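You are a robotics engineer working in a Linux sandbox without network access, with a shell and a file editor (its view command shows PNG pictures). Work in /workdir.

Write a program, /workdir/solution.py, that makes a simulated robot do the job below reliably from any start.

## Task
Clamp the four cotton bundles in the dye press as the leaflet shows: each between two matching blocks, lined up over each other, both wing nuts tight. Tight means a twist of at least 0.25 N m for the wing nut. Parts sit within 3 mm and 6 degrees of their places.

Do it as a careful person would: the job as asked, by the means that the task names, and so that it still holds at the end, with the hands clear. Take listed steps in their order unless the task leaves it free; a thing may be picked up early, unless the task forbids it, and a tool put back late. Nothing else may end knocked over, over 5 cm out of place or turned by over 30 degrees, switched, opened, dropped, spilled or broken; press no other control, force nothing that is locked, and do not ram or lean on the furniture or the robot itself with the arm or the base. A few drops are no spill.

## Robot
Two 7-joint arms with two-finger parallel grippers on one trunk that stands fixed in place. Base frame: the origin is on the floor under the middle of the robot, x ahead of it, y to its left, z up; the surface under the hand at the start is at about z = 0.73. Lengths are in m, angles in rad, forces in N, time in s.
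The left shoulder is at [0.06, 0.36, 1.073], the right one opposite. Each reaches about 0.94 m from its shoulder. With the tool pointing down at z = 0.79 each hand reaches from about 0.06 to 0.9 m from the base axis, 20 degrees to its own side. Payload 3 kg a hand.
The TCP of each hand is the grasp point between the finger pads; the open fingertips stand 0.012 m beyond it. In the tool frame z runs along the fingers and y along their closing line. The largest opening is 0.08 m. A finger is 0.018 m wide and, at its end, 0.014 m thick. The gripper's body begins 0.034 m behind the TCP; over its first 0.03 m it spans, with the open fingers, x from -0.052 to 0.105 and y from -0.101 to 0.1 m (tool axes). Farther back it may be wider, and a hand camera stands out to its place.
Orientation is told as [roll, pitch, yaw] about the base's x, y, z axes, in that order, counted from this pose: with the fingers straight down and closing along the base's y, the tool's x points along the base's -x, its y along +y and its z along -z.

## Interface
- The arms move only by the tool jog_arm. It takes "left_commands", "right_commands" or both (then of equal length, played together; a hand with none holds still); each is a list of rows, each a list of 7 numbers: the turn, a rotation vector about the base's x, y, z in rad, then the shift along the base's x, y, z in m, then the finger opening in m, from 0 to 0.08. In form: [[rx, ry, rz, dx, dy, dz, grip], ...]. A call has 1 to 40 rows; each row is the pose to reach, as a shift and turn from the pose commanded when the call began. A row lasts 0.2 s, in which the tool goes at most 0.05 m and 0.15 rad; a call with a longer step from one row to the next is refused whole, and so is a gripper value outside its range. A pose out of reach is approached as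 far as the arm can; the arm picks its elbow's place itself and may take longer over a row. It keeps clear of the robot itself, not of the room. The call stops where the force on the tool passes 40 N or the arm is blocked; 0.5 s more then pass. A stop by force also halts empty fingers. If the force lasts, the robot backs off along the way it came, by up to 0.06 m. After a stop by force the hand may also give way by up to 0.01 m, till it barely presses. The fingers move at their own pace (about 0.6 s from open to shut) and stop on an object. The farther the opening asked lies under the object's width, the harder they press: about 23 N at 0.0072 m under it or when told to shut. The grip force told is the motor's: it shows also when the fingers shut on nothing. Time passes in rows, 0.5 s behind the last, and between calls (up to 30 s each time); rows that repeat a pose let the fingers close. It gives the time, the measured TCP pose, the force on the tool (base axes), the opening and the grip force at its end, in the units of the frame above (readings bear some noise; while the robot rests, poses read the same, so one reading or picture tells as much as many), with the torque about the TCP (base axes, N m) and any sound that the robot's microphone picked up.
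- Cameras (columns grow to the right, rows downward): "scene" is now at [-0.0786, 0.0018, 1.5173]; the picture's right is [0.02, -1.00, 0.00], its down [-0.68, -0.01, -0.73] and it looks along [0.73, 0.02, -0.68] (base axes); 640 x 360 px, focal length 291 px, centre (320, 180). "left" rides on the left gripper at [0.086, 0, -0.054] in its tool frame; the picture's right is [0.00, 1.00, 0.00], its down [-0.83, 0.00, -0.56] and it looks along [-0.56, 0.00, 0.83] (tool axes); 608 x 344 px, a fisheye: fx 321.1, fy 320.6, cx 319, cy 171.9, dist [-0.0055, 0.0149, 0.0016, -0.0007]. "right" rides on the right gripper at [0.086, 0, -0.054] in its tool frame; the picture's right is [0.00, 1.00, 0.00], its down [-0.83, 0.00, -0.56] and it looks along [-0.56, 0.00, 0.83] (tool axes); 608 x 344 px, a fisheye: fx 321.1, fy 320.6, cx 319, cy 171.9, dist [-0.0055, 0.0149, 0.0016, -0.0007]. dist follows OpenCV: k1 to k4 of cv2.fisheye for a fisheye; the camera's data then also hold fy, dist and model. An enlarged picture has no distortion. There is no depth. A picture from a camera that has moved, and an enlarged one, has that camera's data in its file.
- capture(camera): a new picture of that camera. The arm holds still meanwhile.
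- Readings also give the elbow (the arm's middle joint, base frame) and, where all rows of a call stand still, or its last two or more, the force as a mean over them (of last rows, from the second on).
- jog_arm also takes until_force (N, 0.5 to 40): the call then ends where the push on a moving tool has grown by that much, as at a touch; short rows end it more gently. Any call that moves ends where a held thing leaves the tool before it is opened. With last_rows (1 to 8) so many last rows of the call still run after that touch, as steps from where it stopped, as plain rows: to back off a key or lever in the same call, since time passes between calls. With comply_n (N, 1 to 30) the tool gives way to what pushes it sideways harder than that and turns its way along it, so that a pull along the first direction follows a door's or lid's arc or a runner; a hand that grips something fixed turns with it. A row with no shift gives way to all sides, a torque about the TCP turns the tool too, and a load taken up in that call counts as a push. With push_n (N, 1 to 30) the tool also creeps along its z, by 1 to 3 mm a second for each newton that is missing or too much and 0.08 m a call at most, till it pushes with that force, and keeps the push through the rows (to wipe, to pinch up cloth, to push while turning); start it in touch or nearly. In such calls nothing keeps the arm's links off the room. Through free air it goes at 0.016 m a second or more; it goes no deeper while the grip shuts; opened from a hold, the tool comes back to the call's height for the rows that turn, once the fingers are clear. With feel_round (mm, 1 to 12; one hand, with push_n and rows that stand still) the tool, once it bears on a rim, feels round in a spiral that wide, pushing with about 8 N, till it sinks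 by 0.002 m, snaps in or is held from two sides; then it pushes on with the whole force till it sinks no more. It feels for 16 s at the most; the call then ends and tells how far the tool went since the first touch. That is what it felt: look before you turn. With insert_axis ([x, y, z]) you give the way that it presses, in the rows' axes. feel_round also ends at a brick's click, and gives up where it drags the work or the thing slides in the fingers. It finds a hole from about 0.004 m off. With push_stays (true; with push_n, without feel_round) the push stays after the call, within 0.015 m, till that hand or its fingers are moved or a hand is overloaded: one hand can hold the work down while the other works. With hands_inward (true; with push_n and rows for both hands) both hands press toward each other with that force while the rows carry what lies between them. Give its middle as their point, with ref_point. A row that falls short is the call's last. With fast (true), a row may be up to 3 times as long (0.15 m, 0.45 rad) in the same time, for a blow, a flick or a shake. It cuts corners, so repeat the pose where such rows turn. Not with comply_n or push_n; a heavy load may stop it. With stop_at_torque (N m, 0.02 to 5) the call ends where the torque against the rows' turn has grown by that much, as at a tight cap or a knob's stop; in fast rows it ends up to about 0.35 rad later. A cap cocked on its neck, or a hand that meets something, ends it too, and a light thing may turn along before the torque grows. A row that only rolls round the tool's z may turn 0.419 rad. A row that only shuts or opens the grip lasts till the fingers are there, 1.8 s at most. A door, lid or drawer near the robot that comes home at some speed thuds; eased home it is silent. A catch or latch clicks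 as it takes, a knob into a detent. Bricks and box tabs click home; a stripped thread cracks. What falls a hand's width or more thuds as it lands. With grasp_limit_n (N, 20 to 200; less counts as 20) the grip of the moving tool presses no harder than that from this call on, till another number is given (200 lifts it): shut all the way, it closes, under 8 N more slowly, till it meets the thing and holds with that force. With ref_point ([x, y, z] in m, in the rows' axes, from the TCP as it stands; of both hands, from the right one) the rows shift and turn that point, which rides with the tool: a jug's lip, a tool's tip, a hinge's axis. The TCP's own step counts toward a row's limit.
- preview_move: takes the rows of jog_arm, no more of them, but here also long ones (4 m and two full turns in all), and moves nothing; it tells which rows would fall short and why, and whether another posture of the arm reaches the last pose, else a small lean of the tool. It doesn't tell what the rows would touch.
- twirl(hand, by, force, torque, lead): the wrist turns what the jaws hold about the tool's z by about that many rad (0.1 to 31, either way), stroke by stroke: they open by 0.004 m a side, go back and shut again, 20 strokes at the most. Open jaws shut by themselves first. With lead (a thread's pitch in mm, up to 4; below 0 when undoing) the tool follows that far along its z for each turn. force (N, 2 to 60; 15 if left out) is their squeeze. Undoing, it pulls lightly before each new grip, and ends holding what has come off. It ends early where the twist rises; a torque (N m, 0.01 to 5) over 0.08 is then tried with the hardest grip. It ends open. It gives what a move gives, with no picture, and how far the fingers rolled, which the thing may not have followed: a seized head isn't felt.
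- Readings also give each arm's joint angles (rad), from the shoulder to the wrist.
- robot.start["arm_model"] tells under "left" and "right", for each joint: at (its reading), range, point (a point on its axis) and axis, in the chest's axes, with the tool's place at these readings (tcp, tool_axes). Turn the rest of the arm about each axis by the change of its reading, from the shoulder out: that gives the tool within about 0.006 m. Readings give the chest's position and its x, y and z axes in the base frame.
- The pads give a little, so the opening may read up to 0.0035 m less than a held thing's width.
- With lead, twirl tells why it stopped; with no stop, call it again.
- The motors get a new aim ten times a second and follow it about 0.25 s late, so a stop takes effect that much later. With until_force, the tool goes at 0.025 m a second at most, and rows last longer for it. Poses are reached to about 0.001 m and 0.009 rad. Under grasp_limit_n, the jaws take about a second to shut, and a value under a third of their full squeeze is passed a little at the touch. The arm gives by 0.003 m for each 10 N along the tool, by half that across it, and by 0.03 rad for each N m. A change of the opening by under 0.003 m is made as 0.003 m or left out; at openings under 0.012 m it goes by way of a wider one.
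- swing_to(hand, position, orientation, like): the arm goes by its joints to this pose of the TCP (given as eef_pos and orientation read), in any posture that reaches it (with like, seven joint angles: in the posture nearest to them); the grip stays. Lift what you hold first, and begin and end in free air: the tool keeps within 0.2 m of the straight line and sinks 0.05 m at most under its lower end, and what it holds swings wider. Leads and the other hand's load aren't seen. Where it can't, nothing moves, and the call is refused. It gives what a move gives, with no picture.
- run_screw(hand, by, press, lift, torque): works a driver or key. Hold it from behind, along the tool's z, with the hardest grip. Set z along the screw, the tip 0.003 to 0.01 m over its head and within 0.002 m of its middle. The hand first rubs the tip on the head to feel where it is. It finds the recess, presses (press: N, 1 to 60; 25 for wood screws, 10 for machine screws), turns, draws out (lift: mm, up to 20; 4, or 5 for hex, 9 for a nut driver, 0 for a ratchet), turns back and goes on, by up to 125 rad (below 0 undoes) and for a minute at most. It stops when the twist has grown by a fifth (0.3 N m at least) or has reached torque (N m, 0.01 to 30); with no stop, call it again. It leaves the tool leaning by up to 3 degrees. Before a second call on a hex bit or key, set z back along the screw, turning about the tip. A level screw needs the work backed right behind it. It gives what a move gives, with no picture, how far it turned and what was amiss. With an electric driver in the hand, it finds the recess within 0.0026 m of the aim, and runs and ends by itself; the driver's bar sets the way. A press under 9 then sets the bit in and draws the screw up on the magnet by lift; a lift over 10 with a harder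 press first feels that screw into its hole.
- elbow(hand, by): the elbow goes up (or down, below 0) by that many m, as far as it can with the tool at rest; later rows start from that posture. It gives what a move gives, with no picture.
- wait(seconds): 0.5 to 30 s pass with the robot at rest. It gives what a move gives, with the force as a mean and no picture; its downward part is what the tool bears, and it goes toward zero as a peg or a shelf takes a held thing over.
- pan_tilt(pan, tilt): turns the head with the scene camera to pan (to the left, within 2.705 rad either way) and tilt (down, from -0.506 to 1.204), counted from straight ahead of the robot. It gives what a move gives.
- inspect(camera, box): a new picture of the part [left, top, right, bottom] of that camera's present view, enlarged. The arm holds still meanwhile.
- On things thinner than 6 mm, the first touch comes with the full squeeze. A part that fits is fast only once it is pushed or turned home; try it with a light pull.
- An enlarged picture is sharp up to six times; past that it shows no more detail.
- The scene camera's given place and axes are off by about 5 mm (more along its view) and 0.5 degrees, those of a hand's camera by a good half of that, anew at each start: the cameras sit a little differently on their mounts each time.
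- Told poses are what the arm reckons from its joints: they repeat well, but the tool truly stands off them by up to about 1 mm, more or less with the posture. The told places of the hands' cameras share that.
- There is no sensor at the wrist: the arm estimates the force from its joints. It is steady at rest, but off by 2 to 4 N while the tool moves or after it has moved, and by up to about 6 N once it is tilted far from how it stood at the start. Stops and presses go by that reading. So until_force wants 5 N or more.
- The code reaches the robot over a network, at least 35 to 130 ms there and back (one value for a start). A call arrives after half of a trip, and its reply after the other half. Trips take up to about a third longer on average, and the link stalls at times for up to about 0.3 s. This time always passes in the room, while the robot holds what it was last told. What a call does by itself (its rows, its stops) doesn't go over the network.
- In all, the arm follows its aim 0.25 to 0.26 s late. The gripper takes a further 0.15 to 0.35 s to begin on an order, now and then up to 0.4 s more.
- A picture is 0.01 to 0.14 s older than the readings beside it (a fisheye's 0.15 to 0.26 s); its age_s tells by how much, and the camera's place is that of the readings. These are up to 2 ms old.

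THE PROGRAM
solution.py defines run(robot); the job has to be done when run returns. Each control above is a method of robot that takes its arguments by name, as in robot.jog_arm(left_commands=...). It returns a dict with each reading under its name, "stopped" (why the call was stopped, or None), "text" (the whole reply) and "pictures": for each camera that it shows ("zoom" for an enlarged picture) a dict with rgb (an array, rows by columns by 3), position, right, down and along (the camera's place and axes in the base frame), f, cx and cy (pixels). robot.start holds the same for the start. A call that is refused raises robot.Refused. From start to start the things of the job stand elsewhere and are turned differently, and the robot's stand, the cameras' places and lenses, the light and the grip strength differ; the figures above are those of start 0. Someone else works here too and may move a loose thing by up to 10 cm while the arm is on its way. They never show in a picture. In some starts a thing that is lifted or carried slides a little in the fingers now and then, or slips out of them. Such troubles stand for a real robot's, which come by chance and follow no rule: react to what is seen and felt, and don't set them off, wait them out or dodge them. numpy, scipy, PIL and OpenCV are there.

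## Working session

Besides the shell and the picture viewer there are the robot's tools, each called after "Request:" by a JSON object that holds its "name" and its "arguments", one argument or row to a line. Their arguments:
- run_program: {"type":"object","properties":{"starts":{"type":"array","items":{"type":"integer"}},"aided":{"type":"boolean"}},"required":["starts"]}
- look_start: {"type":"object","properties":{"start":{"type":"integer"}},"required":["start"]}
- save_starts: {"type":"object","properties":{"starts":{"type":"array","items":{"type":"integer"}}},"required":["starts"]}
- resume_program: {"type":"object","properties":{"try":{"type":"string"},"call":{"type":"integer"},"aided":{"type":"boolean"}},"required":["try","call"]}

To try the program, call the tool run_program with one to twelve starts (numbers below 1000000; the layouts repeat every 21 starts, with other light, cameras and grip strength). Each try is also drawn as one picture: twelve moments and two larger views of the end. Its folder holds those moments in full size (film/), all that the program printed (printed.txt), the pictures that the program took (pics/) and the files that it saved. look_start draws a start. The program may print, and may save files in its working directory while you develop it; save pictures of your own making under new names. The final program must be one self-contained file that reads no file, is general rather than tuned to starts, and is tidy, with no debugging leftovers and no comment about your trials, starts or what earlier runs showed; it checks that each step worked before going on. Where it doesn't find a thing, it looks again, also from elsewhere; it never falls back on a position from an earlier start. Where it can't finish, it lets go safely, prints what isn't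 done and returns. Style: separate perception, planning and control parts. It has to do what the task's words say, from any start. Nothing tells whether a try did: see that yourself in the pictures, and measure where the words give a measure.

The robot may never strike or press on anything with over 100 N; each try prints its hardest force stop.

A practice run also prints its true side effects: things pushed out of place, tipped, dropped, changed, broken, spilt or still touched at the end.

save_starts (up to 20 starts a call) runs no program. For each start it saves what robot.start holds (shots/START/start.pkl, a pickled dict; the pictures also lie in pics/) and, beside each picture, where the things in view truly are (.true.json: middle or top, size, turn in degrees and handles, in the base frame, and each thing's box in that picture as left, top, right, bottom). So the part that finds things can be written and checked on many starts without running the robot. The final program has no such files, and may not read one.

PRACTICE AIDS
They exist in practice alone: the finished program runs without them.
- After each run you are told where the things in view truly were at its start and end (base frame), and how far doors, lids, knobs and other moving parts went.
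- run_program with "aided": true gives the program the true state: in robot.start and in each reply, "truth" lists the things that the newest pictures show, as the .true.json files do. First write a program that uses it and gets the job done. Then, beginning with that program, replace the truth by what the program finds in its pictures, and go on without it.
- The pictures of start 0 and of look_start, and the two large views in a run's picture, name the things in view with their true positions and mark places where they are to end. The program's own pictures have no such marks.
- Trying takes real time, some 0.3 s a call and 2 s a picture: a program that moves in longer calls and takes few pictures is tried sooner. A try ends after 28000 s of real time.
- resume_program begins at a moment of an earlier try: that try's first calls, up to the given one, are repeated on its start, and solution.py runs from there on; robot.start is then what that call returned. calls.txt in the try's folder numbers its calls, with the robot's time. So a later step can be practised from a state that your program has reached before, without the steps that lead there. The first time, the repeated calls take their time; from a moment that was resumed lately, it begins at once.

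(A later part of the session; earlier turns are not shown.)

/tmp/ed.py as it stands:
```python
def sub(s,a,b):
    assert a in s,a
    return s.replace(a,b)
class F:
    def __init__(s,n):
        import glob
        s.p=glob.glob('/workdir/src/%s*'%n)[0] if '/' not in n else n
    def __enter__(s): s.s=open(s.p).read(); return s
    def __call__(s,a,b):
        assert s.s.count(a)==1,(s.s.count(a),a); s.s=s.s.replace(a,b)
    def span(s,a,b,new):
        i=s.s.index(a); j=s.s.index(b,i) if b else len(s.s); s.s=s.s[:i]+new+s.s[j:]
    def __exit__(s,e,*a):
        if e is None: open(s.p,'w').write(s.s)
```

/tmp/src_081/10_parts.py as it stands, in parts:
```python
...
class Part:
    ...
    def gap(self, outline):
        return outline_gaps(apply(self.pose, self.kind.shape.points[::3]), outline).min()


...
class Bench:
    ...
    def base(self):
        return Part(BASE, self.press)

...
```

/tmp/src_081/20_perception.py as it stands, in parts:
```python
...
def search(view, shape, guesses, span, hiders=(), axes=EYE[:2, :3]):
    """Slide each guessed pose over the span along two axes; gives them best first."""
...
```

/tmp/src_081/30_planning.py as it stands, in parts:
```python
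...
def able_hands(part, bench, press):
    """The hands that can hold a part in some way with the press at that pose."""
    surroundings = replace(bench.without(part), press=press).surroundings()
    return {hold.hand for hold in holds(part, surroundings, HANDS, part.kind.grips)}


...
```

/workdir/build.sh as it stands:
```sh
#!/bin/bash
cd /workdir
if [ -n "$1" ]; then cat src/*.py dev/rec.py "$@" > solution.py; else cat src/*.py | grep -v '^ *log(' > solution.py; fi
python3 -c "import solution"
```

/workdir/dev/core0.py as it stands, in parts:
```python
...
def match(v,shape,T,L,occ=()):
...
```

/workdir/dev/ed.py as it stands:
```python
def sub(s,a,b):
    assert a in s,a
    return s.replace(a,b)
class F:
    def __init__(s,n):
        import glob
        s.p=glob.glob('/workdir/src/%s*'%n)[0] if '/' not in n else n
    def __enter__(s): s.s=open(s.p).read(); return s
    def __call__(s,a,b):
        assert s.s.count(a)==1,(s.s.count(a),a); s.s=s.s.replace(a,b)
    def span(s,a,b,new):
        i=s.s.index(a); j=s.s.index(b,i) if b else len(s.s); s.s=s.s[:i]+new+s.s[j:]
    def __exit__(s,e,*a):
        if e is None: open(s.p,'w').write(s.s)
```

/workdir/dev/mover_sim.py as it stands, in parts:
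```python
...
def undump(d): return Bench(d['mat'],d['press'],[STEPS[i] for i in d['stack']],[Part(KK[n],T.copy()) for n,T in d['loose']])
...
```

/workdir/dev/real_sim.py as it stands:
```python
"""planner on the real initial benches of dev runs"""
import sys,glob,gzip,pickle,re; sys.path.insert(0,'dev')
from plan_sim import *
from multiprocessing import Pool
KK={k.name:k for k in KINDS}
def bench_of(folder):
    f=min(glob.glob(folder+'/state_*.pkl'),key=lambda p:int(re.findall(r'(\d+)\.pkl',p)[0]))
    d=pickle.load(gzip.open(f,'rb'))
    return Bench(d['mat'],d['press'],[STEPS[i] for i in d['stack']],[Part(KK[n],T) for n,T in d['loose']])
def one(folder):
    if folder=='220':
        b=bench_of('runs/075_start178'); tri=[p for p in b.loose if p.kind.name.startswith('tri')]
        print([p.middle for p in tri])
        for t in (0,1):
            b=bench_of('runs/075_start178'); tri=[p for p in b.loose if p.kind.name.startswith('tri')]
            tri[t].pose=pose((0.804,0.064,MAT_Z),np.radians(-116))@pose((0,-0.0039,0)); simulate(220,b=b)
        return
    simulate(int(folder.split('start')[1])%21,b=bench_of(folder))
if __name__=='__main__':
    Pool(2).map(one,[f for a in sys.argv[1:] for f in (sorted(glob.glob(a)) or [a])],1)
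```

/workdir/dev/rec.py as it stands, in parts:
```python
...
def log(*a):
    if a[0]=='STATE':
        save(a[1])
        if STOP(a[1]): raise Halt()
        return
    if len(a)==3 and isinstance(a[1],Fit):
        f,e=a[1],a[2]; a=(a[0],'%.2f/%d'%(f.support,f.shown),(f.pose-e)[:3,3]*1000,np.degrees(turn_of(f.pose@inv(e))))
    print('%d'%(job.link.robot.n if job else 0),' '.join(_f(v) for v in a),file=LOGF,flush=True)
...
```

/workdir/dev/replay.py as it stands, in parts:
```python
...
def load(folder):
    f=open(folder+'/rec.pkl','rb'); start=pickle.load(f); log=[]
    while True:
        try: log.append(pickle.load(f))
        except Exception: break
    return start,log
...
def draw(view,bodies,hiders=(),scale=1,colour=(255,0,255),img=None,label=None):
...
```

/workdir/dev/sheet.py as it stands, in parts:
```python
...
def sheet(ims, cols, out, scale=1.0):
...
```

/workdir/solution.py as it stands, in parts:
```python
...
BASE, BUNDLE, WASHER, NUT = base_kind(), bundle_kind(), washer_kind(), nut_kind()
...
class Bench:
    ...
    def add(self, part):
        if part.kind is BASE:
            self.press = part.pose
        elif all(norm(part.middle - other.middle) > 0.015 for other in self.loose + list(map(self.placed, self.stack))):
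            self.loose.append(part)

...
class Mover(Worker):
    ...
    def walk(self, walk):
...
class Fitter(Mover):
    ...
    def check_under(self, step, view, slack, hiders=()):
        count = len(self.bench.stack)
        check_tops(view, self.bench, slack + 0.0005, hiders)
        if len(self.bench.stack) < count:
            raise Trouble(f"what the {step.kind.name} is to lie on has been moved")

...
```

```bash
cd /workdir && grep -c OK /tmp/mv.log; grep BAD /tmp/mv.log | cut -c1-220; tail -5 /tmp/mv.log | cut -c1-200; grep -E "WALK[1-9]|!" /tmp/mv.log | grep OK | cut -c1-200
```

```text
250
BAD 6 1 middle board [0.954 0.267] stack 6 0s STUCK middle board
BAD 14 8 wing nut [ 0.699 -0.15 ] stack 17 7s STUCK wing nut
OK  20 11 wing nut [ 0.706 -0.101] stack 0 27s (win) (win) (was) WALK0 L L R R L L (squ) (rou) DRAG L L L R R L L DRAG R R R R R

real	14m57.813s
user	27m17.896s
sys	0m17.681s
OK  2 9 wing nut [0.781 0.06 ] stack 0 69s (was) WALK0 (win) (cot) (win) WALK0! L L R R L L (squ) (squ) (rou) DRAG L L L R R L L DRAG R L R (win) L (win) (win) R
OK  7 3 round block [0.717 0.16 ] stack 7 8s L L R R WALK11 (rou) L L R L R L (win) R
OK  6 2 wing nut [ 0.756 -0.101] stack 0 16s (win) WALK0! L (tri) L R R L L (squ) (squ) (rou) DRAG L L L R R L L (was) DRAG R L R R (win) R
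OK  15 3 wing nut [ 0.56 -0.11] stack 0 5s WALK0! (win) R L R R R L L R L R R L L R R R R (win) R
```

```bash
cd /workdir && cat > /tmp/t3.py <<'EOF'
import sys; sys.path.insert(0,'dev')
from mover_sim import *
ims=[]
for f in sorted(glob.glob('/tmp/mv/*')):
    d,i=pickle.load(open(f,'rb')); b=undump(d); p=b.loose[i]
    print(f,p.kind.name,(inv(b.press)@p.pose)[:3],p.gap(b.base.footprint),able_hands(p,b,b.press))
    ims.append(draw(b,label=f[8:]))
sheet(ims,3,'/tmp/s.png')
EOF
python3 /tmp/t3.py; sed -n 95,200p src/10_parts.py
```

```text
/tmp/mv/bad_14_0_8.pkl wing nut [[ 0.068  0.998 -0.     0.153]
 [-0.998  0.068 -0.    -0.031]
 [ 0.     0.     1.    -0.   ]] 0.014759629215413905 set()
/tmp/mv/bad_6_0_1.pkl middle board [[ 1.    -0.014  0.    -0.297]
 [ 0.014  1.    -0.     0.244]
 [-0.     0.     1.    -0.   ]] 0.1767648400597681 set()
/tmp/mv/walk_15_0_3.pkl wing nut [[-0.75  -0.001  0.662  0.065]
 [ 0.662 -0.004  0.75  -0.074]
 [ 0.001  1.     0.003  0.008]] 0.0007345299485200233 set()
/tmp/mv/walk_2_0_9.pkl wing nut [[-0.854 -0.006  0.521 -0.042]
 [ 0.521  0.007  0.854 -0.091]
 [-0.009  1.    -0.003  0.008]] 0.019357154330574833 set()
/tmp/mv/walk_6_0_2.pkl wing nut [[-0.373  0.016  0.928  0.086]
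 [ 0.928  0.005  0.373 -0.118]
 [ 0.001  1.    -0.017  0.008]] 0.04757992640060589 {'right'}
/tmp/mv/walk_7_0_3.pkl round block [[ 0.219 -0.976 -0.    -0.16 ]
 [ 0.976  0.219  0.    -0.013]
 [-0.    -0.     1.    -0.   ]] 0.009194193545153995 set()
    return frame @ pose(turn=(np.clip(frame[2, 2] / frame[2, 1], -0.1, 0.1), 0, 0))


def block_kind(name, outline, folds):
    low, high = outline[:, 1].min(), outline[:, 1].max()
    deep, shallow = (top_grips(high - low, tips_at, (0, np.pi)[:1 + folds % 2], aside=(high + low) / 2)
                     for tips_at in (0.002, POCKET_DEPTH + 0.0008))
    shape = Shape(0.002, fuzz=0.00025, is_round=folds > 6).prism(outline, 0, 0.014, rounding=0.0002)
    return Kind(name, shape, outline, 0.014, folds, deep + shallow + leaning(deep))


def board_kind(name, height, pockets):
    outline = rectangle(0.26, 0.056)
    shape = Shape(0.003).prism(outline, 0, height)
    for rim in pockets + [polygon(0.0047, 12) + [x, 0] for x in (-ROD_X, ROD_X)]:
        shape.rim(rim, height)
    return Kind(name, shape, outline, height, 1 if pockets else 2, top_grips(0.056, 0.002, (0, np.pi), back=0.010))


def rod_shape(low, step, corners):
    """A rod from that height up to its chamfered tip."""
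    shape = Shape(step, is_round=True).prism(polygon(ROD_RADIUS, corners), low, ROD_TOP - 0.0015, ends=False)
    return shape.rim(polygon(0.003, corners), ROD_TOP)


def base_kind():
    outline = rectangle(*BASE_SIZE)
    shape = Shape(0.003).prism(outline, 0.008, BASE_TOP - 0.0002).prism(outline, 0, 0.008, edges=False)
    shape.rim(polygon(0.024 + POCKET_PLAY / np.cos(np.pi / 6), 6) + [POCKET_X, 0], BASE_TOP)
    shape.rim(cut_triangle(0.0162 + POCKET_PLAY, 0.024 + POCKET_PLAY) - [POCKET_X, 0], BASE_TOP)
    for x in (-ROD_X, ROD_X):
        shape.join(rod_shape(BASE_TOP, 0.006, 12), pose((x, 0, 0)))
    return Kind("press base", shape, outline, BASE_TOP, 1, [])


def washer_kind():
    outline = polygon(0.013, 40)
    shape = Shape(0.0015, is_round=True).prism(outline, 0, 0.008).rim(polygon(0.0045, 20), 0.008)
    grips = top_grips(0.026, 0.0006)
    grips += leaning(grips) + side_grips(0.026, 0.004, 0.01)
    lying = pose((0, 0.004, 0.013)) @ ON_SIDE
    return Kind("washer", shape, outline, 0.008, 24, grips, lying, on_edge(0.013, 0.9, 0.002))


def nut_kind():
    bore = polygon(0.0044, 12)
    shape = Shape(0.0015).prism(polygon(HUB_RADIUS, 28), 0, HUB_HEIGHT)
    shape.rim(bore, HUB_HEIGHT).rim(bore, 0, -UP)
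    for yaw in (0, np.pi):
        shape.prism(WING, -0.0017, 0.0017, pose(yaw=yaw) @ ON_SIDE)
    outline = rectangle(2 * WING_TIP[0], 2 * HUB_RADIUS)
    grips = top_grips(2 * HUB_RADIUS, 0.001, (-HUB_FLAT, HUB_FLAT))
    grips += [replace(grip, is_firm=False) for grip in top_grips(2 * WING_TIP[0], 0.009, (np.pi / 2,))]
    grips += leaning(grips[:2]) + side_grips(2 * WING_TIP[0], WING_TIP[1] + 0.001, 0.0078)
    grips += side_grips(0.0145, 0.0075, 0.0078, (0, np.pi))
    lying = pose((0, HUB_HEIGHT, 0.0078)) @ ON_SIDE
    return Kind("wing nut", shape, outline, WING[:, 1].max(), 2, grips, lying, on_edge(HUB_RADIUS, 0.57, 0.008))


def bundle_kind():
    outline = rectangle(0.056, 0.056)
    shape = Shape(0.002, fuzz=0.0005).prism(outline, 0, 0.019, rounding=0.0003, taper=0.0011)
    grips = top_grips(0.056, 0.004)
    return Kind("cotton bundle", shape, outline, 0.019, 4, grips + leaning(grips))


TRIANGLE = block_kind("triangle block", cut_triangle(0.0162, 0.024), 3)
HEXAGON = block_kind("hexagon block", polygon(0.024, 6), 6)
SQUARE = block_kind("square block", rectangle(0.038, 0.038), 4)
ROUND = block_kind("round block", polygon(0.021, 48), 24)
BLOCKS = (TRIANGLE, HEXAGON, SQUARE, ROUND)
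BOARD = board_kind("middle board", 0.012, [rectangle(*[0.038 + 2 * POCKET_PLAY] * 2) + [POCKET_X, 0],
                                           polygon(0.021 + POCKET_PLAY, 40) - [POCKET_X, 0]])
BAR = board_kind("clamp bar", 0.014, [])
BASE, BUNDLE, WASHER, NUT = base_kind(), bundle_kind(), washer_kind(), nut_kind()
MAT = Shape(0.01).prism(rectangle(*MAT_SIZE), -MAT_THICKNESS, 0, edges=False).rim(rectangle(*MAT_SIZE), 0)
ROD_TIP = rod_shape(ROD_TOP - 0.011, 0.0007, 28)
TABLE = Shape(0).box((-1, 1), (-1, 1), (-0.1, -MAT_THICKNESS))
BACKDROP = joined([(Shape(0).box((0, 1), (-1, 1), (0, 1)), pose((0.2, 0, 0), turn=(0, 0.35, 0)))])  # the leaflet's room
PLANKS = (BOARD, BAR)
ON_RODS = (BOARD, BAR, WASHER, NUT)


@dataclass(eq=False)
class Part:
    kind: Kind
    pose: np.ndarray

    @property
    def body(self):
        return self.kind.shape, self.pose

    @property
    def middle(self):
        return apply(self.pose, UP * self.kind.height / 2)

    @property
    def bottom(self):
        return apply(self.pose, self.kind.shape.points)[:, 2].min()

    @property
    def top(self):
        return apply(self.pose, self.kind.shape.points)[:, 2].max()

    @property
    def footprint(self):
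```

View /tmp/s.png

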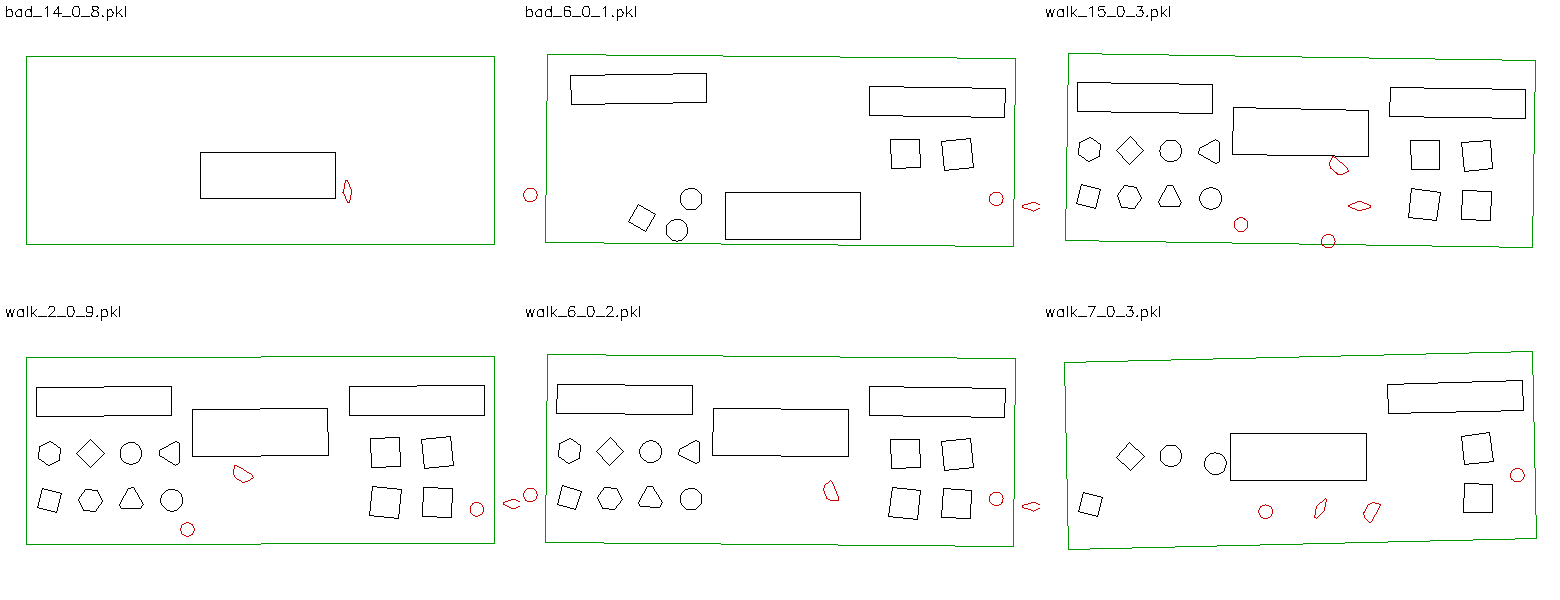

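```bash
cd /workdir; cat > /tmp/t4.py <<'EOF'
import re,glob,numpy as np
from collections import defaultdict
D=defaultdict(list); big=[]
for f in sorted(glob.glob('runs/07[35]*/log.txt')+glob.glob('runs/08[01]*/log.txt')):
    L=open(f).read().split('\n'); step=None; low=False
    for i,l in enumerate(L):
        m=re.search(r'ACTION (MOUNT (\d+))?',l)
        if m: step=int(m.group(2)) if m.group(2) else None; low=False
        if ' lowered' in l: low=True
        m=re.match(r'(\d+) top ([\d.]+)/(\d+) \[(.*?)\] \[(.*?)\]',l)
        if m and step is not None and step<14:
            e=np.array(m.group(4).split(),float); n=int(m.group(3))
            if n>175 or (low and step in (6,13)): continue
            key='after' if low else 'before plank' if step in (6,13) else 'before'
            D[key].append(np.linalg.norm(e))
            if 1.6<np.linalg.norm(e)<4: big.append((f[5:-8],m.group(1),step,key,m.group(2),n,e))
for k,v in D.items(): print(k,len(v),np.round(np.percentile(v,[50,90,95,99]),2))
for b in big: print(*b)
EOF
python3 /tmp/t4.py
```

```text
after 696 [0.65 1.25 1.43 1.91]
before 453 [0.73 1.46 1.71 3.12]
before plank 266 [0.85 1.56 1.8  2.52]
073_start128 423 9 before 1.00 39 [-0.   1.7  0.1]
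073_start128 429 9 after 1.00 39 [-0.   1.9  0.1]
073_start128 442 10 before 0.93 40 [-0.   2.6 -0. ]
073_start129 315 4 before 1.00 105 [-1.1 -1.2  0. ]
073_start129 455 10 before 0.92 38 [ 0.7  2.6 -0. ]
073_start129 503 10 before 1.00 56 [-0.1  2.   0.1]
073_start129 509 10 after 1.00 62 [-0.1  2.1  0.1]
073_start129 553 13 before plank 1.00 90 [0.3 1.8 0.1]
073_start129 566 13 before plank 1.00 62 [ 2.   0.3 -0. ]
073_start129 566 13 before plank 0.90 90 [ 1.4  1.1 -0. ]
073_start134 159 4 before 1.00 58 [ 0.5 -1.6  0. ]
073_start134 165 4 after 1.00 54 [ 0.5 -1.6  0. ]
073_start134 346 13 before plank 1.00 90 [1.9 0.1 0. ]
073_start139 247 4 after 1.00 54 [ 0.7 -1.5  0. ]
073_start139 359 7 after 1.00 38 [1.7 0.3 0. ]
073_start139 541 13 before plank 1.00 79 [ 1.8 -0.6  0. ]
073_start157 255 6 before plank 1.00 86 [ 1.  -1.3 -0. ]
075_start149 502 13 before plank 1.00 62 [ 1.9  0.1 -0. ]
075_start150 305 4 before 1.00 58 [ 1.1 -1.3  0. ]
075_start150 311 4 after 1.00 56 [ 0.9 -1.4  0. ]
075_start151 431 10 before 0.89 38 [ 0.5  3.2 -0. ]
075_start151 456 8 before 1.00 58 [0.4 1.7 0.1]
075_start151 465 8 after 0.97 67 [ 0.9  2.2 -0. ]
075_start151 551 13 before plank 1.00 62 [ 1.6 -0.1 -0. ]
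075_start151 551 13 before plank 1.00 90 [1.8 0.  0. ]
075_start153 467 6 before plank 1.00 83 [ 3.4 -1.7  0. ]
075_start153 467 6 before plank 1.00 86 [ 2.8  0.3 -0. ]
075_start153 502 4 before 0.92 103 [ 1.9 -0.   0. ]
075_start153 502 4 before 1.00 60 [ 1.5 -1.5  0. ]
075_start153 508 4 after 1.00 56 [ 1.5 -1.5  0. ]
075_start153 630 10 before 0.90 40 [0.8 3.8 0. ]
075_start153 676 10 before 0.94 48 [1.6 0.5 0. ]
075_start153 784 13 before plank 1.00 62 [ 1.8  0.6 -0. ]
075_start153 784 13 before plank 1.00 90 [1.6 0.3 0. ]
075_start155 302 10 before 0.95 39 [ 0.5  3.4 -0.1]
075_start155 410 13 before plank 1.00 62 [ 1.6 -0.5 -0. ]
075_start158 224 7 after 1.00 38 [1.3 1.4 0. ]
075_start158 278 10 before 0.95 38 [0.6 1.6 0. ]
075_start158 284 10 after 1.00 64 [-0.1  1.7  0.1]
075_start158 298 11 before 0.99 100 [0.5 1.6 0.1]
075_start158 304 11 after 1.00 97 [ 1.2 -1.3  0. ]
075_start159 387 11 before 0.98 104 [-0.5  1.6  0.1]
075_start160 397 10 before 0.89 38 [-0.5  2.7  0. ]
075_start160 445 10 before 1.00 54 [1.1 1.5 0.1]
075_start160 451 10 after 1.00 60 [1.4 1.6 0.1]
075_start160 465 11 before 0.99 103 [1.6 1.4 0.1]
075_start178 242 4 after 1.00 56 [-0.6  1.6  0. ]
075_start178 293 6 before plank 1.00 83 [ 1.6 -0.2 -0. ]
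075_start178 325 7 after 1.00 38 [1.2 1.8 0. ]
075_start178 421 11 before 0.98 128 [ 0.1 -1.7  0.1]
075_start178 427 11 after 0.97 128 [ 0.2 -1.9  0.1]
080_start220 509 10 before 0.89 38 [ 0.9 -3.3  0.1]
081_start161 228 4 before 1.00 54 [-0.  -1.8  0. ]
081_start161 234 4 after 1.00 52 [-0.4 -1.8  0. ]
081_start161 386 10 before 0.87 38 [-0.8  1.4 -0.1]
081_start162 302 11 before 0.98 103 [0.8 1.8 0.1]
081_start162 308 11 after 1.00 101 [ 1.  -1.3  0. ]
081_start164 244 6 before plank 1.00 83 [ 1.7 -0.4  0. ]
081_start164 274 7 after 1.00 38 [ 1.1 -1.2  0. ]
081_start164 310 9 before 0.88 48 [ 1.7 -0.5  0. ]
081_start164 402 13 before plank 1.00 62 [ 1.8 -0.1 -0. ]
081_start164 402 13 before plank 1.00 90 [ 1.5 -0.8  0. ]
081_start165 366 10 before 1.00 56 [-0.3  1.6  0.1]
081_start165 372 10 after 1.00 62 [-0.3  1.7  0.1]
081_start166 409 13 before plank 0.98 90 [-0.1  1.7  0.1]
081_start166 422 13 before plank 0.99 90 [1.9 1.4 0. ]
081_start167 412 10 before 0.95 40 [-0.1  3.   0. ]
081_start167 412 10 before 1.00 58 [0.5 1.7 0.1]
081_start167 437 8 before 1.00 54 [0.2 1.8 0.1]
081_start167 446 8 after 0.99 69 [-0.2  2.3  0.2]
081_start167 534 13 before plank 1.00 62 [ 1.3  1.  -0. ]
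081_start174 245 4 before 1.00 64 [-0.  -1.6  0.1]
081_start174 251 4 after 1.00 58 [ 0.  -1.8  0. ]
081_start174 431 9 before 1.00 38 [-1.   1.8  0.1]
081_start174 437 9 after 1.00 37 [-0.9  1.4  0.1]
081_start174 541 13 before plank 1.00 62 [-0.5  1.6 -0. ]
081_start177 261 4 after 1.00 56 [ 0.1 -1.6  0.1]
081_start177 400 11 before 0.99 101 [0.8 1.6 0.1]
081_start177 442 13 before plank 1.00 62 [ 1.8  0.1 -0. ]
081_start177 442 13 before plank 1.00 90 [ 2.1 -0.   0. ]
```

```bash
cd /workdir && cat > /tmp/e5.py <<'EOF'
from ed import F
with F('50') as f:
    f('''        self.check_under(step, view, slack, [held.body, hand])
''','''        if step.kind is not BUNDLE:  # the block under a bundle is kept in place by its pocket
            self.check_under(step, view, slack, [held.body, hand])
''')
EOF
PYTHONPATH=dev python3 /tmp/e5.py && ./build.sh && wc -l solution.py && awk 'length>120' solution.py; grep -nE "log\(|traceback|pickle|open\(|truth|TODO|start [0-9]|run [0-9]|trial" solution.py; python3 - <<'EOF'
import ast,re,collections
src=open('/workdir/solution.py').read(); t=ast.parse(src)
words=collections.Counter(re.findall(r'\w+',src))
names=set()
for n in ast.walk(t):
    if isinstance(n,(ast.FunctionDef,ast.ClassDef)): names.add(n.name)
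    elif isinstance(n,ast.Name) and isinstance(n.ctx,ast.Store): names.add(n.id)
    elif isinstance(n,ast.arg): names.add(n.arg)
    elif isinstance(n,ast.alias): names.add(n.asname or n.name)
    elif isinstance(n,ast.Attribute) and isinstance(n.ctx,ast.Store): names.add(n.attr)
print('once:',[n for n in names if words[n]<2])
for f in ast.walk(t):
    if isinstance(f,ast.FunctionDef):
        loads={n.id for n in ast.walk(f) if isinstance(n,ast.Name) and isinstance(n.ctx,ast.Load)}
        st={n.id for n in ast.walk(f) if isinstance(n,ast.Name) and isinstance(n.ctx,ast.Store)}|{a.arg for a in f.args.args}
        u=st-loads-{'_','self'}
        if u: print(f.name,u)
EOF
python3 -m pyflakes solution.py 2>&1 | head; sed -n 1,40p solution.py
```

```text
2577 solution.py
805:    logs = np.log(rgb + 6)
once: []
python3.13: No module named pyflakes
"""Clamp four cotton bundles in the dye press, in the order of its leaflet.

The file has five parts: geometry and the models of the parts, perception (pictures to poses),
planning (poses to grips, paths and places), control (arm moves) and the job that joins them.
Poses are 4 x 4 matrices in the robot's base frame; a part's origin is the middle of its underside.
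"""
from collections import Counter
from contextlib import suppress
from dataclasses import dataclass, field, replace
from functools import cache
from itertools import product
from typing import NamedTuple

import cv2
import numpy as np
from numpy.linalg import inv, norm
from scipy.optimize import least_squares
from scipy.spatial.transform import Rotation


class Trouble(Exception):
    """A step didn't go as planned; after a new look it can be tried again."""


# ======================================================================================
# Geometry
# ======================================================================================

EYE = np.eye(4)
UP = np.array([0.0, 0.0, 1.0])
DOWN = np.diag([-1.0, 1.0, -1.0, 1.0])  # the tool's axes with its fingers down, at yaw 0


def pose(position=(0, 0, 0), yaw=0.0, turn=None):
    """A pose from a position and either a yaw or a rotation vector."""
    result = np.eye(4)
    result[:3, :3] = cv2.Rodrigues(np.array([0, 0, yaw] if turn is None else turn, float))[0]
    result[:3, 3] = position
    return result
```

```bash
cd /workdir && cp solution.py dev/final_v3.py && rm -rf /tmp/src_v3 && cp -r src /tmp/src_v3; python3 -c "print([(n,n%21) for n in range(1008,1020)])"
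```

```text
[(1008, 0), (1009, 1), (1010, 2), (1011, 3), (1012, 4), (1013, 5), (1014, 6), (1015, 7), (1016, 8), (1017, 9), (1018, 10), (1019, 11)]
```

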